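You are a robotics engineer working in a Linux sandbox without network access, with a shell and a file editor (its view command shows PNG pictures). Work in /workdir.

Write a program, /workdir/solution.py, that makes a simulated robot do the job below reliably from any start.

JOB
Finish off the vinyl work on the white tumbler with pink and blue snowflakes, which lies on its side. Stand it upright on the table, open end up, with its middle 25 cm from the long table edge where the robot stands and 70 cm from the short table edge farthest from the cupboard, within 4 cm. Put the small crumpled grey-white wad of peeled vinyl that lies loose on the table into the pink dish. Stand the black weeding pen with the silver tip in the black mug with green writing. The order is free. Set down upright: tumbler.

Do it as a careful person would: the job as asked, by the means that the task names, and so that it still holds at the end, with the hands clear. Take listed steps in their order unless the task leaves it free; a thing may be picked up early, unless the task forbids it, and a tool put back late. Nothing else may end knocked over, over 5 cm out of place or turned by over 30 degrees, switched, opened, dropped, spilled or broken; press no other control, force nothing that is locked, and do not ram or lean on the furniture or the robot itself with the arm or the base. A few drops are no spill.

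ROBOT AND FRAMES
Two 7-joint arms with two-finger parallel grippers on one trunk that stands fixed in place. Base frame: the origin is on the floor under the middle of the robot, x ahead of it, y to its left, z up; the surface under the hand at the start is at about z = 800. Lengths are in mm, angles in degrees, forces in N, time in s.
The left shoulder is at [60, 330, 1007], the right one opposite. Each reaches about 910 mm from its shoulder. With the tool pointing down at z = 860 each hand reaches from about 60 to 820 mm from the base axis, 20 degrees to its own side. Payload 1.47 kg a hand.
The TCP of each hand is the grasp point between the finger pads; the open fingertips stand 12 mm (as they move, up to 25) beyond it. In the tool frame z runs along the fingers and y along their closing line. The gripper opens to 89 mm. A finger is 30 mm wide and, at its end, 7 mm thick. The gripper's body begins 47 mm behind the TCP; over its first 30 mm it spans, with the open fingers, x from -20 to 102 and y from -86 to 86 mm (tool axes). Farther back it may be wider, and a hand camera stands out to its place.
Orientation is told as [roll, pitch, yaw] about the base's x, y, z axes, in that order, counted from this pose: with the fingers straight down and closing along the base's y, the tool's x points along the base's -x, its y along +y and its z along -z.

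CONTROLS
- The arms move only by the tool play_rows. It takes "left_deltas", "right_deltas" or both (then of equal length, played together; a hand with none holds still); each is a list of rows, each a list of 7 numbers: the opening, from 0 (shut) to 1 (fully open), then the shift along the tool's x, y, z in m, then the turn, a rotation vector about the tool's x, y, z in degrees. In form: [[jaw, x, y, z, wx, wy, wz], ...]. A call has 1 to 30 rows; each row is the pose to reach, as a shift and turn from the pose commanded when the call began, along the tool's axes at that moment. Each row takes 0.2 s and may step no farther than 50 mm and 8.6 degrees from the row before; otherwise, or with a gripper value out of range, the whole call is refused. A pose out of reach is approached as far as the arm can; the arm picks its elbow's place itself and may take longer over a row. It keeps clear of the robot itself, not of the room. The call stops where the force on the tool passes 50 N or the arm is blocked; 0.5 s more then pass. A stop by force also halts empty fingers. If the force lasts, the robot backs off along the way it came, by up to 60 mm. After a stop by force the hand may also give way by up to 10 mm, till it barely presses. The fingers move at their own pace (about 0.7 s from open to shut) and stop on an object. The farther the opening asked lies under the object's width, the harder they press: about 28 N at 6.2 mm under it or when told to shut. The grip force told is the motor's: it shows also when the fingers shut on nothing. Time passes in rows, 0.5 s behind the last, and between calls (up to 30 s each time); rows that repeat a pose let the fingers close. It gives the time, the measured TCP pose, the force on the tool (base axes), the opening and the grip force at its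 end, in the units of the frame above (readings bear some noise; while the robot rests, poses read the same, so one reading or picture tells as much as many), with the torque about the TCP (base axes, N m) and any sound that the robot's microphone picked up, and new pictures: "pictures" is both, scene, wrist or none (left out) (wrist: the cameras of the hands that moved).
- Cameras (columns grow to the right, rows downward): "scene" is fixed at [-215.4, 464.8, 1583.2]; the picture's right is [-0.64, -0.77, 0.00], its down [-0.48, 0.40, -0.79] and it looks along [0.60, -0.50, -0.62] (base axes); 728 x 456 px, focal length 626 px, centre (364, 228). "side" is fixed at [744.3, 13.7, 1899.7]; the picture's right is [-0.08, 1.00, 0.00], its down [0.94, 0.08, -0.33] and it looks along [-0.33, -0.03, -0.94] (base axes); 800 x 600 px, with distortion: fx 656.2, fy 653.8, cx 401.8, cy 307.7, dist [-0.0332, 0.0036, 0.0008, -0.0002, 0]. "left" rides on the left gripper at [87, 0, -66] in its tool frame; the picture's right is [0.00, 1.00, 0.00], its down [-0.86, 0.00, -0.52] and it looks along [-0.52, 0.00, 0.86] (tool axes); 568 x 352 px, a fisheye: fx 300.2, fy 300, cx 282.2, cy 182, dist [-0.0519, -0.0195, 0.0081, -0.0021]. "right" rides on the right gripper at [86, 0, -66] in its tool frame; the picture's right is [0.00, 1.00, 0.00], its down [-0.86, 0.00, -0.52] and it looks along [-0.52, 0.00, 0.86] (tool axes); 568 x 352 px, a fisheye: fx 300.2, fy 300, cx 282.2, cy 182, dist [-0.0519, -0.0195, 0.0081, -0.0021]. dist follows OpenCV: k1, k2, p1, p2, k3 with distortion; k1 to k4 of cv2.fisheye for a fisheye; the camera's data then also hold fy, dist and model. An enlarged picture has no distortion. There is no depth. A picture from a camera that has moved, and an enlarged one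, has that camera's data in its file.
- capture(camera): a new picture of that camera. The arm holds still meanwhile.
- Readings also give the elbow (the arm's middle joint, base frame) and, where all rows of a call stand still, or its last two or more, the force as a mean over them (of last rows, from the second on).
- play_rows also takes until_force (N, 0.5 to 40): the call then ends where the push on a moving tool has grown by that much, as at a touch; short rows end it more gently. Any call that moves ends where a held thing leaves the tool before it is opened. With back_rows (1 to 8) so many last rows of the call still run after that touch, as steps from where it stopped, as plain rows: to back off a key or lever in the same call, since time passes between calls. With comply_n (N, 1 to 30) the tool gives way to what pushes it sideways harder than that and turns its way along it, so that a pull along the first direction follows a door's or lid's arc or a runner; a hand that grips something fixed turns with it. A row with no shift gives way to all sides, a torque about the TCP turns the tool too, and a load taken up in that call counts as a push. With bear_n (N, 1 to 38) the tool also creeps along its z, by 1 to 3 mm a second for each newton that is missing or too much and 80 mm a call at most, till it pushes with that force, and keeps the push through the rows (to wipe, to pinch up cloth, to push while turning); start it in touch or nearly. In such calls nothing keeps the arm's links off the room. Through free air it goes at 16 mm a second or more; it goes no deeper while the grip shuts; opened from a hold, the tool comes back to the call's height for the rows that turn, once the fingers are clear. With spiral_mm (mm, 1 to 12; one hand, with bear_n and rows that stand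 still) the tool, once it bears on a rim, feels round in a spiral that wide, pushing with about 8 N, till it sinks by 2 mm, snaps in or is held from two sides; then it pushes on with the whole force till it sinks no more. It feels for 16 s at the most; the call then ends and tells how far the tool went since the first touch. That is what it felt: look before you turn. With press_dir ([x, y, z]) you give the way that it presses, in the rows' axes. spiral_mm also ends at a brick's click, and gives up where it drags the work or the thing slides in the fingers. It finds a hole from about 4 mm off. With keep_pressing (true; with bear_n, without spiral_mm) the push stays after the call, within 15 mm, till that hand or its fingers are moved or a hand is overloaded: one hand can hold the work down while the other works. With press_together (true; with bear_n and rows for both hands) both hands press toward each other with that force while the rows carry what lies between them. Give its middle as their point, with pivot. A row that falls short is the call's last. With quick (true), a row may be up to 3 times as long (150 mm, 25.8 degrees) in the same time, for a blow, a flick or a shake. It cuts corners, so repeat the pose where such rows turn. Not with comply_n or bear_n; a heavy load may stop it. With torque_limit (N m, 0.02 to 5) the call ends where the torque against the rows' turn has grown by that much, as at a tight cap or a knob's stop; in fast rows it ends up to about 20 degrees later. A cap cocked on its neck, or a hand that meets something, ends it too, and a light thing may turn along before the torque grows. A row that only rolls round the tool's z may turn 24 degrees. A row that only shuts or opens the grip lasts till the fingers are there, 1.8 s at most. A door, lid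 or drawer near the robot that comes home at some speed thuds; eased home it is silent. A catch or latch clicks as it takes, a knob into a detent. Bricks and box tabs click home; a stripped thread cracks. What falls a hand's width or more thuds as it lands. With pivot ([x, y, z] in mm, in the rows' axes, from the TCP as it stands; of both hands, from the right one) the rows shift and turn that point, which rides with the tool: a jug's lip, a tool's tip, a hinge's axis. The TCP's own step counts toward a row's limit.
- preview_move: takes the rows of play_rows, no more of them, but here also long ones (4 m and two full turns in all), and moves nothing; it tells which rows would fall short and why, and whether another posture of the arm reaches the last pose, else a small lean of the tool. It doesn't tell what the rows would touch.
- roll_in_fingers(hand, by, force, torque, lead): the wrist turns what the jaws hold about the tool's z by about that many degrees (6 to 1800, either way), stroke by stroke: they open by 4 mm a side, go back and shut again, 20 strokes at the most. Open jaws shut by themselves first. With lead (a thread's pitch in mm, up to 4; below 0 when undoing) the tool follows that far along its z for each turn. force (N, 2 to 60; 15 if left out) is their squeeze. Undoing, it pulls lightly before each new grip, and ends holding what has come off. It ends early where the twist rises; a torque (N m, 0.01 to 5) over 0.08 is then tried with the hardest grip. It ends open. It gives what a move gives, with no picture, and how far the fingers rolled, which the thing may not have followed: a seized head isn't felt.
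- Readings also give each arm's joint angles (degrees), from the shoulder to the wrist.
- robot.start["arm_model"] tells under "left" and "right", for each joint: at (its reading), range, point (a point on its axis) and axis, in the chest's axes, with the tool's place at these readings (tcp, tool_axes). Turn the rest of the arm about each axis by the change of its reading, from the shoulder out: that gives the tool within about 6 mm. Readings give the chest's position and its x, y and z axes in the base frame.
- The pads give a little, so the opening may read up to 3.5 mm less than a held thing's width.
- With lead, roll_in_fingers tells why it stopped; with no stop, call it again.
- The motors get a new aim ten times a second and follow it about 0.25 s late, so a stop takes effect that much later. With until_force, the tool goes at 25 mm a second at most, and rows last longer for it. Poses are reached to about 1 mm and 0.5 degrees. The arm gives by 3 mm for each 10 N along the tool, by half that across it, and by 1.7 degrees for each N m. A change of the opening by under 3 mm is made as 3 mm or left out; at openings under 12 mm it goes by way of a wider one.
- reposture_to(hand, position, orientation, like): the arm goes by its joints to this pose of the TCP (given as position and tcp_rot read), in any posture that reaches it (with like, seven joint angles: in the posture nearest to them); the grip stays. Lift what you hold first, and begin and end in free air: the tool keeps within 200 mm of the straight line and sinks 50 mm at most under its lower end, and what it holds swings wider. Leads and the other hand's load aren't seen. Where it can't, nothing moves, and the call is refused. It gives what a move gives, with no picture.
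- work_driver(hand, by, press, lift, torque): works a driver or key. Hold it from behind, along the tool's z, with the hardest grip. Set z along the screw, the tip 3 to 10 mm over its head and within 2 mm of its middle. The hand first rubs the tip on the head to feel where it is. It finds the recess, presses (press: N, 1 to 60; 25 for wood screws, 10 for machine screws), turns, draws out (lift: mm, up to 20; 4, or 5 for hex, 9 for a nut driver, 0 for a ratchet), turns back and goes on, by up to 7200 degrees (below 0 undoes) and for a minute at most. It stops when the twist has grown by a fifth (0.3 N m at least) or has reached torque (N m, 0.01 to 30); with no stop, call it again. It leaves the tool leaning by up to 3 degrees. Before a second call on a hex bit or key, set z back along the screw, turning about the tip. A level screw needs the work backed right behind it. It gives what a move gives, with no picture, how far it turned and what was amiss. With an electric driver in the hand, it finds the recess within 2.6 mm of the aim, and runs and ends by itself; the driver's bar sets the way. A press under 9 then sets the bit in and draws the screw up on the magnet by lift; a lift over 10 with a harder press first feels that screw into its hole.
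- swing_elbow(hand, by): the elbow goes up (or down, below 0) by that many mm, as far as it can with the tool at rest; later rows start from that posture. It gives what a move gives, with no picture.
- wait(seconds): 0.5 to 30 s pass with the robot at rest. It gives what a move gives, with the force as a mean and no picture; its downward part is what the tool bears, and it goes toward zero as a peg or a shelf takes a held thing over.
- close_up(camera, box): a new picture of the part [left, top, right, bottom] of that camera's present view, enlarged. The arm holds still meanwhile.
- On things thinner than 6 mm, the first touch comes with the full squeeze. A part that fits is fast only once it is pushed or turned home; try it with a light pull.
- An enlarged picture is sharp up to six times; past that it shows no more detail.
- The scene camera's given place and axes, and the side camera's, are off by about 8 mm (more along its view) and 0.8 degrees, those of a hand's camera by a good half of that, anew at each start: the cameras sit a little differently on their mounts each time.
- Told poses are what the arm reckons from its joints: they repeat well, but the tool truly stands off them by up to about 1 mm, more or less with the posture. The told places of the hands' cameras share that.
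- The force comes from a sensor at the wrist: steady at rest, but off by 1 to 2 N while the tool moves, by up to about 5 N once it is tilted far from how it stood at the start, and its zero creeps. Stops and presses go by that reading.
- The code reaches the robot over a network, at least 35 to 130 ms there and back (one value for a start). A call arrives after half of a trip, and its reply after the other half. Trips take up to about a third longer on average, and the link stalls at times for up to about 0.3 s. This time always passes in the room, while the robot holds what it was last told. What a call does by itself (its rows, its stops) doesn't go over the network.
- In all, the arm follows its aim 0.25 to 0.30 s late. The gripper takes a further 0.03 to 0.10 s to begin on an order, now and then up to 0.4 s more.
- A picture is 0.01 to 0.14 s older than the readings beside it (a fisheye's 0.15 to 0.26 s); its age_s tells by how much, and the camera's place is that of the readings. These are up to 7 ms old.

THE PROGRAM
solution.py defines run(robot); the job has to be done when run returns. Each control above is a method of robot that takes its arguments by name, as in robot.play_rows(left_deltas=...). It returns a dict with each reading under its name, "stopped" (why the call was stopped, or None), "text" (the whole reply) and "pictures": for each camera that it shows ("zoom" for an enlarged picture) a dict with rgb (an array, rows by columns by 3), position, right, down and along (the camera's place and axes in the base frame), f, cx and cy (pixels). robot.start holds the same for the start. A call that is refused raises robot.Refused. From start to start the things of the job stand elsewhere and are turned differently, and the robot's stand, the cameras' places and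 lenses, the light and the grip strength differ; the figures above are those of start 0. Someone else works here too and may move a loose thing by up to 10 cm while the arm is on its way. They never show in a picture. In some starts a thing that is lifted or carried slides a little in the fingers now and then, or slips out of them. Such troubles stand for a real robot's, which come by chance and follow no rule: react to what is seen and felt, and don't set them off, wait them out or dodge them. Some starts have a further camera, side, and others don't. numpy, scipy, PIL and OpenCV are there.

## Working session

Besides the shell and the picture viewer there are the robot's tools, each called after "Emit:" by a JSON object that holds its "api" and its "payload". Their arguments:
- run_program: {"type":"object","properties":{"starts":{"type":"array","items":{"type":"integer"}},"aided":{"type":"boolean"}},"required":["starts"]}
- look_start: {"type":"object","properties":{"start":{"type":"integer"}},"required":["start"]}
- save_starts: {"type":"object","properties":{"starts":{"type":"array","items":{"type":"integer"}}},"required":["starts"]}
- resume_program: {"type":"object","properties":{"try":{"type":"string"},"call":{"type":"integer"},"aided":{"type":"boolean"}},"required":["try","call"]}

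Start 0 reads:
t: 0.0
left_position: [386.2, 255.6, 1144.7]
left_tcp_rot: [0.0, 0.1, 0.1]
left_ft_force: [0.0, 0.0, 0.0]
left_torque: [0.0, 0.0, 0.0]
left_grip_width: 88.8
left_finger_force: 0.0
left_joint angles: [77.0, -39.0, -39.6, 110.6, -24.0, 100.5, -140.3]
left_elbow: [58.0, 486.9, 1259.9]
right_position: [383.6, -77.8, 1171.0]
right_tcp_rot: [0.0, 0.0, 0.0]
right_ft_force: [0.0, 0.0, 0.0]
right_torque: [0.0, 0.0, 0.0]
right_grip_width: 88.8
right_finger_force: 0.1
right_joint angles: [36.0, -9.8, 1.6, 93.8, 0.3, 96.0, -142.3]
right_elbow: [60.0, -328.1, 1304.8]
chest position: [0.1, -0.0, 1007.1]
chest axes: [[1.0, -0.0002, 0.0], [0.0002, 1.0, 0.0], [0.0, 0.0, 1.0]]
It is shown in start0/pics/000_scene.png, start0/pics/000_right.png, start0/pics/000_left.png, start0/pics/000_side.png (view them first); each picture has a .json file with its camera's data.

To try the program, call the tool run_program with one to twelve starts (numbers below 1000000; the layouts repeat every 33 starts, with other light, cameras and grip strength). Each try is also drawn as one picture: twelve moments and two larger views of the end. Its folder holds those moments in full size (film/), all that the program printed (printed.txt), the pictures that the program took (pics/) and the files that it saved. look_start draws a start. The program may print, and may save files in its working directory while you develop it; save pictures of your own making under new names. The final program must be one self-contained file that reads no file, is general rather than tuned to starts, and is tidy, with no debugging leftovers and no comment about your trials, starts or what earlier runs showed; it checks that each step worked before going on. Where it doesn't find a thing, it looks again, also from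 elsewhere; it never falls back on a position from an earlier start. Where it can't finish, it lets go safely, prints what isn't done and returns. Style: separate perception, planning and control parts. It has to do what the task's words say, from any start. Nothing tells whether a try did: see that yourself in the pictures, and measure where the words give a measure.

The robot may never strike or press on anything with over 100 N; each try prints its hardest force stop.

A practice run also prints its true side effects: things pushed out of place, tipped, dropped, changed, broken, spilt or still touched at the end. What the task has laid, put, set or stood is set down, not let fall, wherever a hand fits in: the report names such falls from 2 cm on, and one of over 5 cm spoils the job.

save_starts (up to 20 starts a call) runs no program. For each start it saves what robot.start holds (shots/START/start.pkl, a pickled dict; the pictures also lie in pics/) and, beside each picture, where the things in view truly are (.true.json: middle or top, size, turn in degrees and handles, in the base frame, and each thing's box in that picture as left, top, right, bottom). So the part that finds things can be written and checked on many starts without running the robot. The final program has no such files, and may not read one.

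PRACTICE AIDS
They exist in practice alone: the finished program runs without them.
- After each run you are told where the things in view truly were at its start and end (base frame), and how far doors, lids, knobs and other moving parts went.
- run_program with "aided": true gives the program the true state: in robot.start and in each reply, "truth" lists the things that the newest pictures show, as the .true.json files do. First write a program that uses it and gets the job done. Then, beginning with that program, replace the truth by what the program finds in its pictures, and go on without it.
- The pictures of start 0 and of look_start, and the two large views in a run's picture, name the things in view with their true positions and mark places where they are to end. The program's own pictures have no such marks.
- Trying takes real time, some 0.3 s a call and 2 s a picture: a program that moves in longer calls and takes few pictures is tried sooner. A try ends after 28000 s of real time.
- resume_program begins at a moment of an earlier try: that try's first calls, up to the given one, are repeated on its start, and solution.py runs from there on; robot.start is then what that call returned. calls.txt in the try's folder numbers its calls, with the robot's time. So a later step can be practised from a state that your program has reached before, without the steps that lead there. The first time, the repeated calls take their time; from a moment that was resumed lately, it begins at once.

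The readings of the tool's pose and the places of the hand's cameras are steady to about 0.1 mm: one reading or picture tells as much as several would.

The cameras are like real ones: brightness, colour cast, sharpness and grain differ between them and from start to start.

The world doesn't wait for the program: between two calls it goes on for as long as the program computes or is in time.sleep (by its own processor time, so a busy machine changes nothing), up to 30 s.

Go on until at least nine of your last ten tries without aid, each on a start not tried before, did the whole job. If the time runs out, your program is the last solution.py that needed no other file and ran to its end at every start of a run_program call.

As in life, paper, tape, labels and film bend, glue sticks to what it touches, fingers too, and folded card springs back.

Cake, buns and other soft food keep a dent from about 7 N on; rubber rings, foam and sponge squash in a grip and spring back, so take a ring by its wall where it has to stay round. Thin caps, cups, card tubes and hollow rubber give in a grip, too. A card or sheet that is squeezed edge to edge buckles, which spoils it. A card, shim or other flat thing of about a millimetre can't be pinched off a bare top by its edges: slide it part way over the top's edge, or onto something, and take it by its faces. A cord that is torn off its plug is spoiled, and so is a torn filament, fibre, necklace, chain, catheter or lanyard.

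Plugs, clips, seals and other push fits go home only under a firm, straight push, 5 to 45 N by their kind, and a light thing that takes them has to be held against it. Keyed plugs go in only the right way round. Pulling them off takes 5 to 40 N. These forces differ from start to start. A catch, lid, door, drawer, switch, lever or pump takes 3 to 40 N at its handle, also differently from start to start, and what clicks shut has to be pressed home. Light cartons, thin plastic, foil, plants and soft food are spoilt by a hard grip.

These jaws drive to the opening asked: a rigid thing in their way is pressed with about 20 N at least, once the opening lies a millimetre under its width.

```bash
cd /workdir; ls -laR . | head -50; cat start0/pics/*.json; nproc; python3 -c "import cv2, scipy, numpy; print(cv2.__version__, scipy.__version__, numpy.__version__)"; pip list 2>/dev/null
```

```text
.:
total 16
drwxr-xr-x  4 agent agent 4096 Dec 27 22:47 .
drwxr-xr-x 22 root  root  4096 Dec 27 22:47 ..
drwxr-xr-x  2 agent agent 4096 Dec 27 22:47 pics
drwxr-xr-x  3 agent agent 4096 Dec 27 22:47 start0

./pics:
total 8
drwxr-xr-x 2 agent agent 4096 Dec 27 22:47 .
drwxr-xr-x 4 agent agent 4096 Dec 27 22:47 ..

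./start0:
total 12
drwxr-xr-x 3 agent agent 4096 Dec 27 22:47 .
drwxr-xr-x 4 agent agent 4096 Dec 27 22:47 ..
drwxr-xr-x 2 agent agent 4096 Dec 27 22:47 pics

./start0/pics:
total 1724
drwxr-xr-x 2 agent agent   4096 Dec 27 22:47 .
drwxr-xr-x 3 agent agent   4096 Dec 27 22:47 ..
-rw-r--r-- 1 agent agent    270 Jan  1  1970 000_left.json
-rw-r--r-- 1 agent agent 261824 Jan  1  1970 000_left.png
-rw-r--r-- 1 agent agent    271 Jan  1  1970 000_right.json
-rw-r--r-- 1 agent agent 296695 Jan  1  1970 000_right.png
-rw-r--r-- 1 agent agent    197 Jan  1  1970 000_scene.json
-rw-r--r-- 1 agent agent 513256 Jan  1  1970 000_scene.png
-rw-r--r-- 1 agent agent    274 Jan  1  1970 000_side.json
-rw-r--r-- 1 agent agent 663401 Jan  1  1970 000_side.png
{"position": [300.0, 255.8, 1210.5], "right": [0.0004, 1.0, -0.0012], "down": [0.857, 0.0003, 0.5154], "along": [0.5154, -0.0012, -0.857], "f": 300.2, "cx": 282.2, "cy": 182.0, "fy": 300.0, "dist": [-0.0519, -0.0195, 0.0081, -0.0021], "model": "fisheye", "age_s": 0.242}{"position": [297.4, -78.0, 1236.4], "right": [0.0015, 1.0, -0.0001], "down": [0.856, -0.0012, 0.5169], "along": [0.5169, -0.0009, -0.856], "f": 300.2, "cx": 282.2, "cy": 182.0, "fy": 300.0, "dist": [-0.0519, -0.0195, 0.0081, -0.0021], "model": "fisheye", "age_s": 0.209}{"position": [-215.4, 464.8, 1583.2], "right": [-0.6392, -0.769, 0.0], "down": [-0.4754, 0.3951, -0.7861], "along": [0.6045, -0.5025, -0.6181], "f": 626.4, "cx": 364.0, "cy": 228.0, "age_s": 0.112}{"position": [744.3, 13.7, 1899.7], "right": [-0.0795, 0.9968, 0.0], "down": [0.9413, 0.0751, -0.3292], "along": [-0.3281, -0.0262, -0.9443], "f": 656.2, "cx": 401.8, "cy": 307.7, "fy": 653.8, "dist": [-0.0332, 0.0036, 0.0008, -0.0002, 0], "model": "radial", "age_s": 0.103}2
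4.12.0 1.16.1 2.3.5
```

View /workdir/start0/pics/000_scene.png

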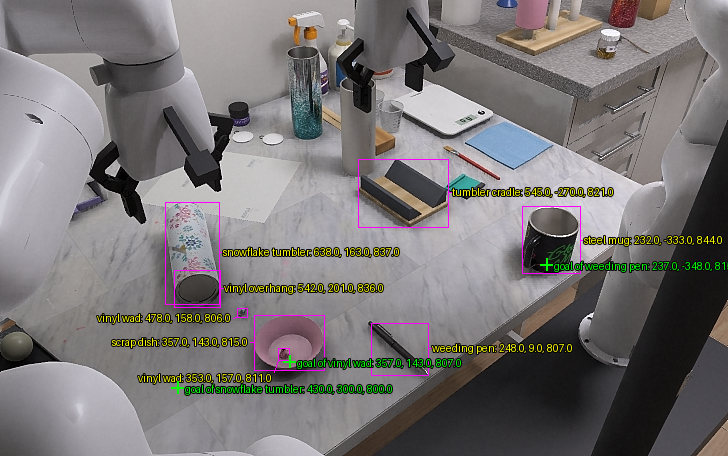

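View /workdir/start0/pics/000_side.png

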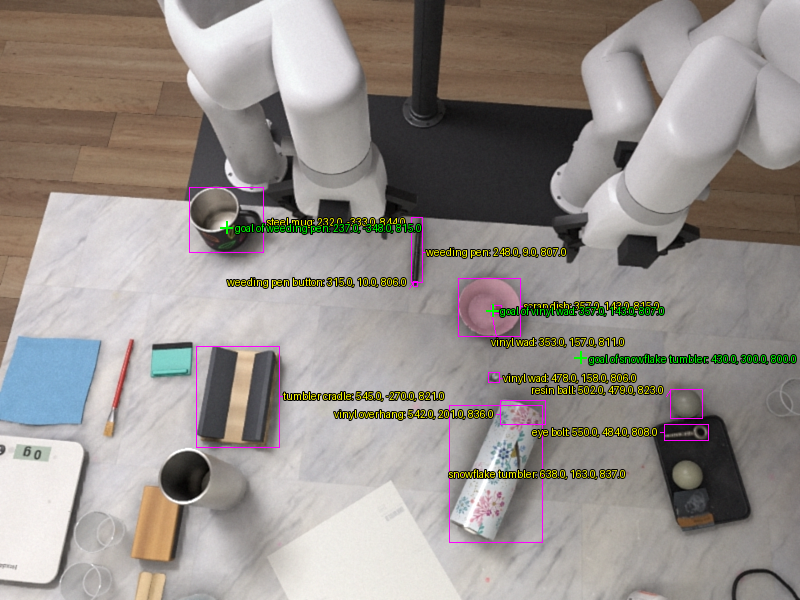

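View /workdir/start0/pics/000_left.png

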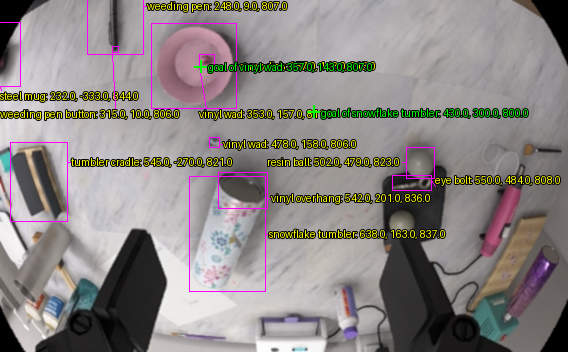

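View /workdir/start0/pics/000_right.png

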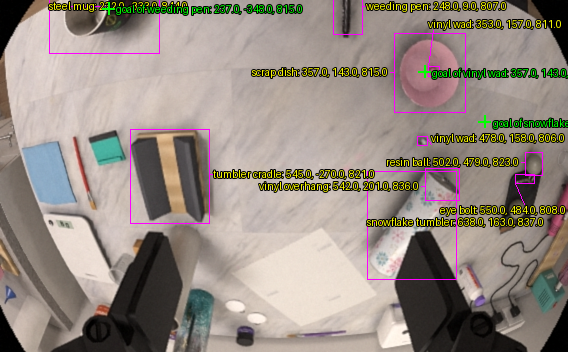

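Emit:
{"api": "save_starts", "payload": {"starts": [0,1,2,3,4,5,6,7,8,9,10,11,12,13,14,15,16,17,18,19]}}

```text
shots/0: start.pkl, pics/000_scene.true.json, pics/000_right.true.json, pics/000_left.true.json, pics/000_side.true.json
shots/1: start.pkl, pics/000_scene.true.json, pics/000_right.true.json, pics/000_left.true.json, pics/000_side.true.json
shots/2: start.pkl, pics/000_scene.true.json, pics/000_right.true.json, pics/000_left.true.json, pics/000_side.true.json
shots/3: start.pkl, pics/000_scene.true.json, pics/000_right.true.json, pics/000_left.true.json, pics/000_side.true.json
shots/4: start.pkl, pics/000_scene.true.json, pics/000_right.true.json, pics/000_left.true.json, pics/000_side.true.json
shots/5: start.pkl, pics/000_scene.true.json, pics/000_right.true.json, pics/000_left.true.json, pics/000_side.true.json
shots/6: start.pkl, pics/000_scene.true.json, pics/000_right.true.json, pics/000_left.true.json, pics/000_side.true.json
shots/7: start.pkl, pics/000_scene.true.json, pics/000_right.true.json, pics/000_left.true.json, pics/000_side.true.json
shots/8: start.pkl, pics/000_scene.true.json, pics/000_right.true.json, pics/000_left.true.json, pics/000_side.true.json
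shots/9: start.pkl, pics/000_scene.true.json, pics/000_right.true.json, pics/000_left.true.json, pics/000_side.true.json
shots/10: start.pkl, pics/000_scene.true.json, pics/000_right.true.json, pics/000_left.true.json, pics/000_side.true.json
shots/11: start.pkl, pics/000_scene.true.json, pics/000_right.true.json, pics/000_left.true.json, pics/000_side.true.json
shots/12: start.pkl, pics/000_scene.true.json, pics/000_right.true.json, pics/000_left.true.json, pics/000_side.true.json
shots/13: start.pkl, pics/000_scene.true.json, pics/000_right.true.json, pics/000_left.true.json, pics/000_side.true.json
shots/14: start.pkl, pics/000_scene.true.json, pics/000_right.true.json, pics/000_left.true.json, pics/000_side.true.json
shots/15: start.pkl, pics/000_scene.true.json, pics/000_right.true.json, pics/000_left.true.json, pics/000_side.true.json
shots/16: start.pkl, pics/000_scene.true.json, pics/000_right.true.json, pics/000_left.true.json, pics/000_side.true.json
shots/17: start.pkl, pics/000_scene.true.json, pics/000_right.true.json, pics/000_left.true.json, pics/000_side.true.json
shots/18: start.pkl, pics/000_scene.true.json, pics/000_right.true.json, pics/000_left.true.json, pics/000_side.true.json
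shots/19: start.pkl, pics/000_scene.true.json, pics/000_right.true.json, pics/000_left.true.json, pics/000_side.true.json
```

```bash
cd /workdir; ls shots/0 shots/0/pics; cat shots/0/pics/000_scene.true.json; echo; cat shots/0/pics/000_left.true.json; echo; python3 -c "
import pickle
s=pickle.load(open('shots/0/start.pkl','rb'))
for k,v in s.items():
    if k=='pictures':
        for c,p in v.items(): print(c,{a:(b if a!='rgb' else b.shape) for a,b in p.items()})
    else: print(k,':',v)
"
```

```text
shots/0:
pics
start.pkl

shots/0/pics:
000_left.json
000_left.png
000_left.true.json
000_right.json
000_right.png
000_right.true.json
000_scene.json
000_scene.png
000_scene.true.json
000_side.json
000_side.png
000_side.true.json
{"time_s": 0.0, "things": [{"name": "snowflake tumbler", "centre": [638.0, 163.0, 837.0], "size": [74.0, 74.0, 205.0], "yaw": -112.0, "tilt": 90, "foot_top_z": [799.0, 874.0], "box": [165, 202, 219, 304]}, {"name": "craft table", "top": [630.0, 150.0, 800.0], "size": [1640.0, 860.0], "yaw": -90.0}, {"name": "vinyl wad", "centre": [478.0, 158.0, 806.0], "size": [17.0, 17.0, 12.0], "yaw": -44.0, "tilt": 0, "foot_top_z": [800.0, 812.0], "box": [237, 308, 247, 317]}, {"name": "scrap dish", "centre": [357.0, 143.0, 815.0], "size": [108.0, 108.0, 30.0], "yaw": 103.0, "tilt": 0, "foot_top_z": [800.0, 830.0], "box": [254, 315, 324, 370]}, {"name": "weeding pen", "centre": [248.0, 9.0, 807.0], "size": [12.0, 16.0, 128.0], "yaw": -90.0, "tilt": 90, "foot_top_z": [797.0, 817.0], "box": [371, 323, 428, 375]}, {"name": "steel mug", "centre": [232.0, -333.0, 844.0], "size": [87.0, 120.0, 89.0], "yaw": -161.0, "tilt": 0, "foot_top_z": [800.0, 889.0], "box": [522, 206, 580, 273]}, {"name": "vinyl overhang", "centre": [542.0, 201.0, 836.0], "corners": [[560.0, 233.0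, 836.0], [551.0, 237.0, 836.0], [524.0, 168.0, 837.0], [533.0, 165.0, 837.0]], "top_z": 874.0, "own_corners": [[538.0, 202.0, 800.0], [538.0, 202.0, 800.0], [546.0, 199.0, 800.0], [546.0, 199.0, 800.0]], "lies_open": 0.39, "box": [174, 270, 220, 307]}, {"name": "vinyl wad", "centre": [353.0, 157.0, 811.0], "size": [17.0, 15.0, 13.0], "yaw": 103.0, "tilt": 0, "foot_top_z": [804.0, 817.0], "box": [278, 348, 289, 360]}, {"name": "weeding pen button", "centre": [315.0, 10.0, 806.0], "handles": [[320.0, 10.0, 806.0]], "moves": "slides", "axis": [-1.0, 0.0, 0.0], "now": -0.0, "shut_open": [0.0, 5.0]}, {"name": "resin ball", "centre": [502.0, 479.0, 823.0], "size": [47.0, 46.0, 46.0], "yaw": -90.0, "tilt": 0, "foot_top_z": [800.0, 846.0]}, {"name": "tumbler cradle", "centre": [545.0, -270.0, 821.0], "size": [110.0, 160.0, 42.0], "yaw": -90.0, "tilt": 0, "foot_top_z": [800.0, 842.0], "box": [358, 159, 448, 227]}, {"name": "eye bolt", "centre": [550.0, 484.0, 808.0], "size": [76.0, 30.0, 9.0], "yaw": 100.0, "tilt": 0, "foot_top_z": [803.0, 812.0]}]}
{"time_s": 0.0, "things": [{"name": "snowflake tumbler", "centre": [638.0, 163.0, 837.0], "size": [74.0, 74.0, 205.0], "yaw": -112.0, "tilt": 90, "foot_top_z": [799.0, 874.0], "box": [189, 176, 265, 291]}, {"name": "craft table", "top": [630.0, 150.0, 800.0], "size": [1640.0, 860.0], "yaw": -90.0}, {"name": "vinyl wad", "centre": [478.0, 158.0, 806.0], "size": [17.0, 17.0, 12.0], "yaw": -44.0, "tilt": 0, "foot_top_z": [800.0, 812.0], "box": [209, 137, 219, 147]}, {"name": "scrap dish", "centre": [357.0, 143.0, 815.0], "size": [108.0, 108.0, 30.0], "yaw": 103.0, "tilt": 0, "foot_top_z": [800.0, 830.0], "box": [151, 23, 236, 108]}, {"name": "weeding pen", "centre": [248.0, 9.0, 807.0], "size": [12.0, 16.0, 128.0], "yaw": -90.0, "tilt":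 90, "foot_top_z": [797.0, 817.0], "box": [87, -38, 143, 54]}, {"name": "steel mug", "centre": [232.0, -333.0, 844.0], "size": [87.0, 120.0, 89.0], "yaw": -161.0, "tilt": 0, "foot_top_z": [800.0, 889.0], "box": [-17, 22, 20, 86]}, {"name": "vinyl overhang", "centre": [542.0, 201.0, 836.0], "corners": [[560.0, 233.0, 836.0], [551.0, 237.0, 836.0], [524.0, 168.0, 837.0], [533.0, 165.0, 837.0]], "top_z": 874.0, "own_corners": [[538.0, 202.0, 800.0], [538.0, 202.0, 800.0], [546.0, 199.0, 800.0], [546.0, 199.0, 800.0]], "lies_open": 0.39, "box": [218, 172, 267, 208]}, {"name": "vinyl wad", "centre": [353.0, 157.0, 811.0], "size": [17.0, 15.0, 13.0], "yaw": 103.0, "tilt": 0, "foot_top_z": [804.0, 817.0], "box": [199, 54, 214, 66]}, {"name": "weeding pen button", "centre": [315.0, 10.0, 806.0], "handles": [[320.0, 10.0, 806.0]], "moves": "slides", "axis": [-1.0, 0.0, 0.0], "now": -0.0, "shut_open": [0.0, 5.0], "box": [112, 46, 118, 52]}, {"name": "resin ball", "centre": [502.0, 479.0, 823.0], "size": [47.0, 46.0, 46.0], "yaw": -90.0, "tilt": 0, "foot_top_z": [800.0, 846.0], "box": [406, 147, 434, 178]}, {"name": "tumbler cradle", "centre": [545.0, -270.0, 821.0], "size": [110.0, 160.0, 42.0], "yaw": -90.0, "tilt": 0, "foot_top_z": [800.0, 842.0], "box": [10, 142, 67, 221]}, {"name": "eye bolt", "centre": [550.0, 484.0, 808.0], "size": [76.0, 30.0, 9.0], "yaw": 100.0, "tilt": 0, "foot_top_z": [803.0, 812.0], "box": [392, 175, 431, 190]}]}
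stopped : None
text : t: 0.0
left_position: [386.2, 255.6, 1144.7]
left_tcp_rot: [0.0, 0.1, 0.1]
left_ft_force: [0.0, 0.0, 0.0]
left_torque: [0.0, 0.0, 0.0]
left_grip_width: 88.8
left_finger_force: 0.0
left_joint angles: [77.0, -39.0, -39.6, 110.6, -24.0, 100.5, -140.3]
left_elbow: [58.0, 486.9, 1259.9]
right_position: [383.6, -77.8, 1171.0]
right_tcp_rot: [0.0, 0.0, 0.0]
right_ft_force: [0.0, 0.0, 0.0]
right_torque: [0.0, 0.0, 0.0]
right_grip_width: 88.8
right_finger_force: 0.1
right_joint angles: [36.0, -9.8, 1.6, 93.8, 0.3, 96.0, -142.3]
right_elbow: [60.0, -328.1, 1304.8]
chest position: [0.1, -0.0, 1007.1]
chest axes: [[1.0, -0.0002, 0.0], [0.0002, 1.0, 0.0], [0.0, 0.0, 1.0]]
t : 0.0
left_position : [386.2, 255.6, 1144.7]
left_tcp_rot : [0.0, 0.1, 0.1]
left_ft_force : [0.0, 0.0, 0.0]
left_torque : [0.0, 0.0, 0.0]
left_grip_width : 88.8
left_finger_force : 0.0
left_joint angles : [77.0, -39.0, -39.6, 110.6, -24.0, 100.5, -140.3]
left_elbow : [58.0, 486.9, 1259.9]
right_position : [383.6, -77.8, 1171.0]
right_tcp_rot : [0.0, 0.0, 0.0]
right_ft_force : [0.0, 0.0, 0.0]
right_torque : [0.0, 0.0, 0.0]
right_grip_width : 88.8
right_finger_force : 0.1
right_joint angles : [36.0, -9.8, 1.6, 93.8, 0.3, 96.0, -142.3]
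right_elbow : [60.0, -328.1, 1304.8]
chest position : [0.1, -0.0, 1007.1]
chest axes : [[1.0, -0.0002, 0.0], [0.0002, 1.0, 0.0], [0.0, 0.0, 1.0]]
scene {'position': array([-215.4,  464.8, 1583.2]), 'right': array([-0.6392, -0.769 ,  0.    ]), 'down': array([-0.4754,  0.3951, -0.7861]), 'along': array([ 0.6045, -0.5025, -0.6181]), 'f': 626.4, 'cx': 364.0, 'cy': 228.0, 'age_s': 0.112, 'rgb': (456, 728, 3)}
right {'position': array([ 297.4,  -78. , 1236.4]), 'right': array([ 1.5e-03,  1.0e+00, -1.0e-04]), 'down': array([ 0.856 , -0.0012,  0.5169]), 'along': array([ 0.5169, -0.0009, -0.856 ]), 'f': 300.2, 'cx': 282.2, 'cy': 182.0, 'fy': 300.0, 'dist': array([-0.0519, -0.0195,  0.0081, -0.0021]), 'model': 'fisheye', 'age_s': 0.209, 'rgb': (352, 568, 3)}
left {'position': array([ 300. ,  255.8, 1210.5]), 'right': array([ 4.0e-04,  1.0e+00, -1.2e-03]), 'down': array([8.570e-01, 3.000e-04, 5.154e-01]), 'along': array([ 0.5154, -0.0012, -0.857 ]), 'f': 300.2, 'cx': 282.2, 'cy': 182.0, 'fy': 300.0, 'dist': array([-0.0519, -0.0195,  0.0081, -0.0021]), 'model': 'fisheye', 'age_s': 0.242, 'rgb': (352, 568, 3)}
side {'position': array([ 744.3,   13.7, 1899.7]), 'right': array([-0.0795,  0.9968,  0.    ]), 'down': array([ 0.9413,  0.0751, -0.3292]), 'along': array([-0.3281, -0.0262, -0.9443]), 'f': 656.2, 'cx': 401.8, 'cy': 307.7, 'fy': 653.8, 'dist': array([-0.0332,  0.0036,  0.0008, -0.0002,  0.    ]), 'model': 'radial', 'age_s': 0.103, 'rgb': (600, 800, 3)}
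arm_model : {'left': {'at': [76.97, -39.04, -39.6, 110.6, -24.01, 100.47, -140.3], 'range': [[-175.0, 175.0], [-116.0, 118.0], [-175.0, 175.0], [-3.0, 181.0], [-175.0, 175.0], [-95.0, 178.0], [-175.0, 175.0]], 'point': [[60.0, 330.0, 0.0], [60.0, 330.0, 0.0], [18.4, 509.8, 227.6], [58.1, 486.7, 253.0], [327.8, 304.5, 384.7], [327.8, 304.5, 384.7], [386.2, 256.0, 287.6]], 'axis': [[0.0, 0.0, -1.0], [0.9742, 0.2255, 0.0], [0.1421, -0.6137, -0.7767], [0.6391, 0.6561, -0.4015], [-0.7576, 0.6271, -0.1812], [0.6379, 0.7702, -0.0015], [0.0014, 0.0008, 1.0]], 'slides': [False, False, False, False, False, False, False], 'tcp': [386.0, 255.8, 137.8], 'tool_axes': [[-1.0, -0.0011, 0.0014], [-0.0011, 1.0, -0.0008], [-0.0014, -0.0008, -1.0]]}, 'right': {'at': [36.04, -9.85, 1.62, 93.83, 0.27, 95.98, -142.34], 'range': [[-175.0, 175.0], [-116.0, 118.0], [-175.0, 175.0], [-3.0, 181.0], [-175.0, 175.0], [-95.0, 178.0], [-175.0, 175.0]], 'point': [[60.0, -330.0, 0.0], [60.0, -330.0, 0.0], [19.5, -359.5, 288.7], [60.4, -327.9, 297.7], [323.4, -124.4, 410.6], [323.4, -124.4, 410.6], [383.6, -78.0, 313.6]], 'axis': [[0.0, 0.0, 1.0], [-0.5883, 0.8086, 0.0], [-0.1383, -0.1006, 0.9853], [-0.6106, 0.792, -0.0048], [0.7873, 0.6076, 0.1047], [-0.611, 0.7917, -0.0001], [0.0005, 0.0003, -1.0]], 'slides': [False, False, False, False, False, False, False], 'tcp': [383.7, -77.9, 163.8], 'tool_axes': [[-1.0, 0.0001, -0.0005], [0.0001, 1.0, 0.0003], [0.0005, 0.0003, -1.0]]}}
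```

Emit:
{"api": "save_starts", "payload": {"starts": [20,21,22]}}

```text
shots/20: start.pkl, pics/000_scene.true.json, pics/000_right.true.json, pics/000_left.true.json, pics/000_side.true.json
shots/21: start.pkl, pics/000_scene.true.json, pics/000_right.true.json, pics/000_left.true.json, pics/000_side.true.json
shots/22: start.pkl, pics/000_scene.true.json, pics/000_right.true.json, pics/000_left.true.json, pics/000_side.true.json
```

```bash
cd /workdir; cat > lib_dev.py <<'E'
import pickle, json, glob, os, numpy as np
def load(s): return pickle.load(open(f'/workdir/shots/{s}/start.pkl','rb'))
def truth(s):
    T={}
    for f in glob.glob(f'/workdir/shots/{s}/pics/*.true.json'):
        for t in json.load(open(f))['things']:
            k=(t['name'],tuple(t.get('centre',t.get('top',[]))))
            T[k]=t
    return list(T.values())
E
python3 -c "
from lib_dev import *
for s in range(20):
    st=load(s)
    print('==',s,list(st['pictures']), st['left_position'], st['right_position'], st['chest position'], st['pictures']['scene']['position'])
    for t in sorted(truth(s),key=lambda t:t['name']):
        if t['name'] in ('vinyl overhang',): continue
        print('   ',t['name'],t.get('centre',t.get('top')),t.get('size'),t.get('yaw'),t.get('tilt'))
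"
```

```text
== 0 ['scene', 'right', 'left', 'side'] [386.2, 255.6, 1144.7] [383.6, -77.8, 1171.0] [0.1, -0.0, 1007.1] [-215.4  464.8 1583.2]
    craft table [630.0, 150.0, 800.0] [1640.0, 860.0] -90.0 None
    eye bolt [550.0, 484.0, 808.0] [76.0, 30.0, 9.0] 100.0 0
    resin ball [502.0, 479.0, 823.0] [47.0, 46.0, 46.0] -90.0 0
    scrap dish [357.0, 143.0, 815.0] [108.0, 108.0, 30.0] 103.0 0
    snowflake tumbler [638.0, 163.0, 837.0] [74.0, 74.0, 205.0] -112.0 90
    steel mug [232.0, -333.0, 844.0] [87.0, 120.0, 89.0] -161.0 0
    tumbler cradle [545.0, -270.0, 821.0] [110.0, 160.0, 42.0] -90.0 0
    vinyl wad [478.0, 158.0, 806.0] [17.0, 17.0, 12.0] -44.0 0
    vinyl wad [353.0, 157.0, 811.0] [17.0, 15.0, 13.0] 103.0 0
    weeding pen [248.0, 9.0, 807.0] [12.0, 16.0, 128.0] -90.0 90
    weeding pen button [315.0, 10.0, 806.0] None None None
== 1 ['scene', 'right', 'left', 'side'] [374.8, 112.5, 1203.5] [357.5, -159.3, 1167.7] [-0.0, 0.1, 1007.1] [ 821.9  477.8 1517.7]
    craft table [630.0, 50.0, 800.0] [1640.0, 860.0] -90.0 None
    scrap dish [428.0, -118.0, 815.0] [108.0, 108.0, 30.0] 55.0 0
    snowflake tumbler [638.0, 63.0, 837.0] [74.0, 74.0, 205.0] -112.0 90
    steel mug [250.0, -459.0, 844.0] [87.0, 120.0, 89.0] -43.0 0
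    vinyl wad [471.0, 98.0, 806.0] [17.0, 17.0, 12.0] 177.0 0
    vinyl wad [436.0, -106.0, 811.0] [17.0, 15.0, 13.0] 55.0 0
    weeding pen [248.0, -91.0, 807.0] [12.0, 16.0, 128.0] -90.0 90
== 2 ['scene', 'right', 'left', 'side'] [340.6, 192.8, 1157.7] [379.9, -95.3, 1100.8] [-0.1, 0.0, 1006.9] [ 672.9  734.6 1498.8]
    scrap dish [529.0, -63.0, 815.0] [108.0, 108.0, 30.0] 117.0 0
    snowflake tumbler [688.0, 163.0, 837.0] [74.0, 74.0, 205.0] -112.0 90
    steel mug [310.0, -161.0, 844.0] [87.0, 120.0, 89.0] 38.0 0
    tumbler cradle [595.0, -270.0, 821.0] [110.0, 160.0, 42.0] -90.0 0
    vinyl wad [580.0, 58.0, 806.0] [17.0, 17.0, 12.0] -123.0 0
    vinyl wad [522.0, -50.0, 811.0] [17.0, 15.0, 13.0] 117.0 0
    weeding pen [298.0, 9.0, 807.0] [12.0, 16.0, 128.0] -90.0 90
== 3 ['scene', 'right', 'left', 'side'] [321.4, 223.3, 1204.6] [369.3, -130.8, 1202.3] [0.1, -0.0, 1006.9] [ 764.8 -615.4 1449.9]
    craft table [630.0, 150.0, 800.0] [1640.0, 860.0] -90.0 None
    scrap dish [402.0, 85.0, 815.0] [108.0, 108.0, 30.0] 40.0 0
    snowflake tumbler [638.0, 163.0, 837.0] [74.0, 74.0, 205.0] -112.0 90
    steel mug [370.0, -220.0, 844.0] [87.0, 120.0, 89.0] -149.0 0
    tumbler cradle [545.0, -270.0, 821.0] [110.0, 160.0, 42.0] -90.0 0
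    vinyl wad [302.0, -59.0, 806.0] [17.0, 17.0, 12.0] -76.0 0
    vinyl wad [413.0, 95.0, 811.0] [17.0, 15.0, 13.0] 40.0 0
    weeding pen [248.0, 9.0, 807.0] [12.0, 16.0, 128.0] -90.0 90
    weeding pen button [315.0, 10.0, 806.0] None None None
== 4 ['scene', 'right', 'left', 'side'] [361.8, 150.0, 1138.4] [353.1, -169.2, 1204.3] [-0.0, 0.1, 1007.2] [ 836.6 -416.2 1710.1]
    craft table [630.0, 100.0, 800.0] [1640.0, 860.0] -90.0 None
    resin ball [502.0, 429.0, 823.0] [47.0, 46.0, 46.0] -90.0 0
    scrap dish [379.0, -131.0, 815.0] [108.0, 108.0, 30.0] -94.0 0
    snowflake tumbler [638.0, 113.0, 837.0] [74.0, 74.0, 205.0] -112.0 90
    steel mug [355.0, -337.0, 844.0] [87.0, 120.0, 89.0] -135.0 0
    vinyl wad [402.0, 117.0, 806.0] [17.0, 17.0, 12.0] 156.0 0
    vinyl wad [378.0, -146.0, 811.0] [17.0, 15.0, 13.0] -94.0 0
    weeding pen [248.0, -41.0, 807.0] [12.0, 16.0, 128.0] -90.0 90
    weeding pen button [315.0, -40.0, 806.0] None None None
== 5 ['scene', 'right', 'left', 'side'] [365.1, 142.0, 1163.0] [357.5, -162.0, 1177.0] [-0.0, -0.0, 1007.0] [ 820.5 -334.3 1709.3]
    craft table [630.0, 100.0, 800.0] [1640.0, 860.0] -90.0 None
    scrap dish [574.0, -67.0, 815.0] [108.0, 108.0, 30.0] -46.0 0
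    snowflake tumbler [638.0, 113.0, 837.0] [74.0, 74.0, 205.0] -112.0 90
    steel mug [321.0, -244.0, 844.0] [87.0, 120.0, 89.0] 69.0 0
    tumbler cradle [545.0, -320.0, 821.0] [110.0, 160.0, 42.0] -90.0 0
    vinyl wad [320.0, 2.0, 806.0] [17.0, 17.0, 12.0] -48.0 0
    vinyl wad [585.0, -77.0, 811.0] [17.0, 15.0, 13.0] -46.0 0
    weeding pen [248.0, -41.0, 807.0] [12.0, 16.0, 128.0] -90.0 90
== 6 ['scene', 'right', 'left', 'side'] [356.3, 162.6, 1148.0] [370.6, -125.9, 1126.7] [0.0, -0.1, 1007.0] [ 619.8 -774.6 1609. ]
    craft table [630.0, 100.0, 800.0] [1640.0, 860.0] -90.0 None
    resin ball [502.0, 429.0, 823.0] [47.0, 46.0, 46.0] -90.0 0
    scrap dish [446.0, 4.0, 815.0] [108.0, 108.0, 30.0] -14.0 0
    size label [695.0, -362.0, 950.0] [16.0, 30.0, 0.0] 0.0 90
    snowflake tumbler [638.0, 113.0, 837.0] [74.0, 74.0, 205.0] -112.0 90
    steel mug [242.0, -362.0, 844.0] [87.0, 120.0, 89.0] -164.0 0
    tumbler cradle [545.0, -320.0, 821.0] [110.0, 160.0, 42.0] -90.0 0
    vinyl wad [287.0, 208.0, 806.0] [17.0, 17.0, 12.0] 67.0 0
    vinyl wad [460.0, 1.0, 811.0] [17.0, 15.0, 13.0] -14.0 0
    weeding pen [248.0, -41.0, 807.0] [12.0, 16.0, 128.0] -90.0 90
== 7 ['scene', 'right', 'left', 'side'] [394.4, 550.2, 1125.6] [346.5, -180.9, 1158.4] [-0.0, -0.2, 1007.1] [ 560.2  718.8 1738.8]
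    epoxy brush [515.0, 740.0, 804.0] [170.0, 26.0, 9.0] -87.0 0
    epoxy cup [535.0, 550.0, 831.0] [62.0, 62.0, 62.0] -90.0 0
    eye bolt [600.0, 384.0, 808.0] [76.0, 30.0, 9.0] 100.0 0
    heat gun [663.0, 635.0, 827.0] [52.0, 235.0, 54.0] -90.0 0
    heat gun switch [689.0, 635.0, 857.0] None None None
    resin ball [552.0, 379.0, 823.0] [47.0, 46.0, 46.0] -90.0 0
    resin ball [670.0, 373.0, 826.0] [44.0, 43.0, 44.0] -90.0 0
    scrap dish [605.0, -184.0, 815.0] [108.0, 108.0, 30.0] -6.0 0
    snowflake tumbler [688.0, 63.0, 837.0] [74.0, 74.0, 205.0] -112.0 90
    steel mug [287.0, -402.0, 844.0] [87.0, 120.0, 89.0] -134.0 0
    tool tray [659.0, 404.0, 804.0] [125.0, 172.0, 9.0] -77.0 0
    vinyl wad [457.0, -63.0, 806.0] [17.0, 17.0, 12.0] 64.0 0
    vinyl wad [620.0, -185.0, 811.0] [17.0, 15.0, 13.0] -6.0 0
    weeding pen [298.0, -91.0, 807.0] [12.0, 16.0, 128.0] -90.0 90
    weeding pen button [365.0, -90.0, 806.0] None None None
== 8 ['scene', 'right', 'left', 'side'] [407.1, 220.5, 1115.4] [387.2, -58.8, 1177.0] [-0.1, -0.2, 1007.0] [ 866.7 -250.3 1756. ]
    craft table [680.0, 100.0, 800.0] [1640.0, 860.0] -90.0 None
    eye bolt [600.0, 434.0, 808.0] [76.0, 30.0, 9.0] 100.0 0
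    resin ball [552.0, 429.0, 823.0] [47.0, 46.0, 46.0] -90.0 0
    resin ball [670.0, 423.0, 826.0] [44.0, 43.0, 44.0] -90.0 0
    scrap dish [454.0, 28.0, 815.0] [108.0, 108.0, 30.0] 69.0 0
    snowflake tumbler [688.0, 113.0, 837.0] [74.0, 74.0, 205.0] -112.0 90
    steel mug [368.0, -222.0, 844.0] [87.0, 120.0, 89.0] 132.0 0
    vinyl wad [246.0, 270.0, 806.0] [17.0, 17.0, 12.0] 12.0 0
    vinyl wad [459.0, 42.0, 811.0] [17.0, 15.0, 13.0] 69.0 0
    weeding pen [298.0, -41.0, 807.0] [12.0, 16.0, 128.0] -90.0 90
    weeding pen button [365.0, -40.0, 806.0] None None None
== 9 ['scene', 'right', 'left', 'side'] [362.7, 148.8, 1144.2] [361.9, -150.1, 1182.2] [0.0, -0.2, 1007.0] [ 985.6 -310.3 1693.1]
    craft table [680.0, 100.0, 800.0] [1640.0, 860.0] -90.0 None
    scrap dish [591.0, -178.0, 815.0] [108.0, 108.0, 30.0] -168.0 0
    snowflake tumbler [688.0, 113.0, 837.0] [74.0, 74.0, 205.0] -112.0 90
    steel mug [420.0, -358.0, 844.0] [87.0, 120.0, 89.0] -70.0 0
    vinyl wad [485.0, 121.0, 806.0] [17.0, 17.0, 12.0] -121.0 0
    vinyl wad [577.0, -181.0, 811.0] [17.0, 15.0, 13.0] -168.0 0
    weeding pen [298.0, -41.0, 807.0] [12.0, 16.0, 128.0] -90.0 90
== 10 ['scene', 'right', 'left', 'side'] [417.2, 201.4, 1121.0] [349.6, -176.1, 1125.6] [0.1, 0.0, 1006.9] [ -73.3  453.7 1631.2]
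    eye bolt [550.0, 434.0, 808.0] [76.0, 30.0, 9.0] 100.0 0
    resin ball [502.0, 429.0, 823.0] [47.0, 46.0, 46.0] -90.0 0
    resin ball [620.0, 423.0, 826.0] [44.0, 43.0, 44.0] -90.0 0
    scrap dish [552.0, -139.0, 815.0] [108.0, 108.0, 30.0] -48.0 0
    snowflake tumbler [638.0, 113.0, 837.0] [74.0, 74.0, 205.0] -112.0 90
    steel mug [253.0, -229.0, 844.0] [87.0, 120.0, 89.0] 63.0 0
    tumbler cradle [545.0, -320.0, 821.0] [110.0, 160.0, 42.0] -90.0 0
    vinyl squeegee [490.0, -451.0, 805.0] [70.0, 60.0, 11.0] -82.0 0
    vinyl wad [456.0, 78.0, 806.0] [17.0, 17.0, 12.0] -153.0 0
    vinyl wad [562.0, -150.0, 811.0] [17.0, 15.0, 13.0] -48.0 0
    weeding pen [248.0, -41.0, 807.0] [12.0, 16.0, 128.0] -90.0 90
    weeding pen button [315.0, -40.0, 806.0] None None None
== 11 ['scene', 'right', 'left', 'side'] [352.3, 171.0, 1186.5] [363.7, -145.4, 1132.5] [-0.0, -0.2, 1006.8] [ 899.4  531.9 1479.6]
    craft table [630.0, 100.0, 800.0] [1640.0, 860.0] -90.0 None
    scrap dish [429.0, -95.0, 815.0] [108.0, 108.0, 30.0] -84.0 0
    snowflake tumbler [638.0, 113.0, 837.0] [74.0, 74.0, 205.0] -112.0 90
    steel mug [253.0, -225.0, 844.0] [87.0, 120.0, 89.0] -127.0 0
    tumbler cradle [545.0, -320.0, 821.0] [110.0, 160.0, 42.0] -90.0 0
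    vinyl wad [383.0, 28.0, 806.0] [17.0, 17.0, 12.0] -162.0 0
    vinyl wad [431.0, -110.0, 811.0] [17.0, 15.0, 13.0] -84.0 0
    weeding pen [248.0, -41.0, 807.0] [12.0, 16.0, 128.0] -90.0 90
== 12 ['scene', 'right', 'left', 'side'] [342.3, 190.6, 1146.0] [370.5, -126.0, 1185.6] [0.0, -0.1, 1006.9] [ 757.2  477.5 1624.8]
    craft table [630.0, 100.0, 800.0] [1640.0, 860.0] -90.0 None
    resin ball [502.0, 429.0, 823.0] [47.0, 46.0, 46.0] -90.0 0
    scrap dish [508.0, -186.0, 815.0] [108.0, 108.0, 30.0] 9.0 0
    snowflake tumbler [638.0, 113.0, 837.0] [74.0, 74.0, 205.0] -111.0 90
    steel mug [323.0, -191.0, 844.0] [87.0, 120.0, 89.0] 1.0 0
    vinyl wad [399.0, 61.0, 806.0] [17.0, 17.0, 12.0] 115.0 0
    vinyl wad [523.0, -183.0, 811.0] [17.0, 15.0, 13.0] 9.0 0
    weeding pen [248.0, -41.0, 807.0] [12.0, 16.0, 128.0] -90.0 90
    weeding pen button [315.0, -40.0, 806.0] None None None
== 13 ['scene', 'right', 'left', 'side'] [352.0, 171.6, 1152.3] [381.8, -89.7, 1179.9] [-0.1, 0.2, 1006.9] [ 691.4 -568.1 1598.2]
    craft table [630.0, 150.0, 800.0] [1640.0, 860.0] -90.0 None
    scrap dish [396.0, -12.0, 815.0] [108.0, 108.0, 30.0] 72.0 0
    snowflake tumbler [638.0, 163.0, 837.0] [74.0, 74.0, 205.0] -112.0 90
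    steel mug [244.0, -178.0, 844.0] [87.0, 120.0, 89.0] 6.0 0
    tumbler cradle [545.0, -270.0, 821.0] [110.0, 160.0, 42.0] -90.0 0
    vinyl wad [250.0, -51.0, 806.0] [17.0, 17.0, 12.0] 91.0 0
    vinyl wad [400.0, 2.0, 811.0] [17.0, 15.0, 13.0] 72.0 0
    weeding pen [248.0, 9.0, 807.0] [12.0, 16.0, 128.0] -90.0 90
== 14 ['scene', 'right', 'left', 'side'] [396.8, 238.4, 1115.7] [378.4, -101.3, 1205.0] [-0.1, 0.2, 1006.9] [ 626.4 -584.4 1637.6]
    craft table [630.0, 100.0, 800.0] [1640.0, 860.0] -90.0 None
    eye bolt [550.0, 434.0, 808.0] [76.0, 30.0, 9.0] 100.0 0
    resin ball [502.0, 429.0, 823.0] [47.0, 46.0, 46.0] -90.0 0
    resin ball [620.0, 423.0, 826.0] [44.0, 43.0, 44.0] -90.0 0
    scrap dish [467.0, -94.0, 815.0] [108.0, 108.0, 30.0] -1.0 0
    snowflake tumbler [638.0, 113.0, 837.0] [74.0, 74.0, 205.0] -112.0 90
    steel mug [232.0, -199.0, 844.0] [87.0, 120.0, 89.0] -56.0 0
    tool tray [609.0, 454.0, 804.0] [125.0, 172.0, 9.0] -77.0 0
    vinyl wad [319.0, 120.0, 806.0] [17.0, 17.0, 12.0] -16.0 0
    vinyl wad [482.0, -94.0, 811.0] [17.0, 15.0, 13.0] -1.0 0
    weeding pen [248.0, -41.0, 807.0] [12.0, 16.0, 128.0] -90.0 90
    weeding pen button [315.0, -40.0, 806.0] None None None
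== 15 ['scene', 'right', 'left', 'side'] [371.6, 122.5, 1144.8] [342.0, -189.1, 1144.4] [-0.2, -0.0, 1007.0] [1009.9 -509.2 1444.7]
    craft table [680.0, 50.0, 800.0] [1640.0, 860.0] -90.0 None
    resin ball [552.0, 379.0, 823.0] [47.0, 46.0, 46.0] -90.0 0
    scrap dish [488.0, -134.0, 815.0] [108.0, 108.0, 30.0] -85.0 0
    snowflake tumbler [688.0, 63.0, 837.0] [74.0, 74.0, 205.0] -112.0 90
    steel mug [332.0, -220.0, 844.0] [87.0, 120.0, 89.0] 31.0 0
    vinyl wad [534.0, 43.0, 806.0] [17.0, 17.0, 12.0] -169.0 0
    vinyl wad [490.0, -149.0, 811.0] [17.0, 15.0, 13.0] -85.0 0
    weeding pen [298.0, -91.0, 807.0] [12.0, 16.0, 128.0] -90.0 90
== 16 ['scene', 'right', 'left', 'side'] [363.9, 145.0, 1138.3] [352.2, -171.1, 1134.5] [-0.0, -0.2, 1006.9] [ 745.9  567.9 1559.1]
    scrap dish [581.0, -162.0, 815.0] [108.0, 108.0, 30.0] -151.0 0
    snowflake tumbler [688.0, 113.0, 837.0] [74.0, 74.0, 205.0] -112.0 90
    steel mug [393.0, -186.0, 844.0] [87.0, 120.0, 89.0] -36.0 0
    tumbler cradle [595.0, -320.0, 821.0] [110.0, 160.0, 42.0] -90.0 0
    vinyl wad [416.0, -9.0, 806.0] [17.0, 17.0, 12.0] -23.0 0
    vinyl wad [568.0, -170.0, 811.0] [17.0, 15.0, 13.0] -151.0 0
    weeding pen [298.0, -41.0, 807.0] [12.0, 16.0, 128.0] -90.0 90
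    weeding pen button [365.0, -40.0, 806.0] None None None
== 17 ['scene', 'right', 'left', 'side'] [336.7, 200.0, 1126.3] [459.5, -52.1, 1103.4] [-0.1, -0.2, 1007.2] [ 972.   406.  1480.9]
    blank tumbler [695.0, -275.0, 902.0] [74.0, 74.0, 205.0] -90.0 0
    craft table [630.0, 150.0, 800.0] [1640.0, 860.0] -90.0 None
    resin ball [502.0, 479.0, 823.0] [47.0, 46.0, 46.0] -90.0 0
    scrap dish [416.0, 33.0, 815.0] [108.0, 108.0, 30.0] 46.0 0
    snowflake tumbler [638.0, 163.0, 837.0] [74.0, 74.0, 205.0] -112.0 90
    steel mug [469.0, -137.0, 844.0] [87.0, 120.0, 89.0] 86.0 0
    tumbler cradle [545.0, -270.0, 821.0] [110.0, 160.0, 42.0] -90.0 0
    vinyl wad [277.0, 204.0, 806.0] [17.0, 17.0, 12.0] -47.0 0
    vinyl wad [426.0, 44.0, 811.0] [17.0, 15.0, 13.0] 46.0 0
    weeding pen [248.0, 9.0, 807.0] [12.0, 16.0, 128.0] -90.0 90
    weeding pen button [315.0, 10.0, 806.0] None None None
== 18 ['scene', 'right', 'left', 'side'] [381.0, 93.4, 1185.2] [331.3, -208.0, 1206.7] [0.1, 0.2, 1007.0] [ 713.3 -779.8 1939. ]
    craft table [630.0, 100.0, 800.0] [1640.0, 860.0] -90.0 None
    scrap dish [424.0, -178.0, 815.0] [108.0, 108.0, 30.0] -60.0 0
    snowflake tumbler [638.0, 113.0, 837.0] [74.0, 74.0, 205.0] -111.0 90
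    steel mug [241.0, -259.0, 844.0] [87.0, 120.0, 89.0] -114.0 0
    vinyl wad [492.0, -61.0, 806.0] [17.0, 17.0, 12.0] -145.0 0
    vinyl wad [432.0, -191.0, 811.0] [17.0, 15.0, 13.0] -60.0 0
    weeding pen [248.0, -41.0, 807.0] [12.0, 16.0, 128.0] -90.0 90
== 19 ['scene', 'right', 'left', 'side'] [393.5, 551.1, 1107.7] [319.5, -225.6, 1190.9] [0.1, -0.0, 1007.1] [ 909.1  745.7 1485.5]
    craft table [630.0, 50.0, 800.0] [1640.0, 860.0] -90.0 None
    epoxy brush [465.0, 740.0, 804.0] [170.0, 26.0, 9.0] -87.0 0
    epoxy cup [485.0, 550.0, 831.0] [62.0, 62.0, 62.0] -90.0 0
    eye bolt [550.0, 384.0, 808.0] [76.0, 30.0, 9.0] 100.0 0
    heat gun [613.0, 635.0, 827.0] [52.0, 235.0, 54.0] -90.0 0
    heat gun switch [639.0, 635.0, 857.0] None None None
    resin ball [502.0, 379.0, 823.0] [47.0, 46.0, 46.0] -90.0 0
    resin ball [620.0, 373.0, 826.0] [44.0, 43.0, 44.0] -90.0 0
    scrap dish [520.0, -216.0, 815.0] [108.0, 108.0, 30.0] 129.0 0
    snowflake tumbler [638.0, 63.0, 837.0] [74.0, 74.0, 205.0] -111.0 90
    steel mug [236.0, -374.0, 844.0] [87.0, 120.0, 89.0] -126.0 0
    tool tray [609.0, 404.0, 804.0] [125.0, 172.0, 9.0] -77.0 0
    vinyl wad [349.0, 11.0, 806.0] [17.0, 17.0, 12.0] 124.0 0
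    vinyl wad [510.0, -205.0, 811.0] [17.0, 15.0, 13.0] 129.0 0
    weeding pen [248.0, -91.0, 807.0] [12.0, 16.0, 128.0] -90.0 90
    weeding pen button [315.0, -90.0, 806.0] None None None
```

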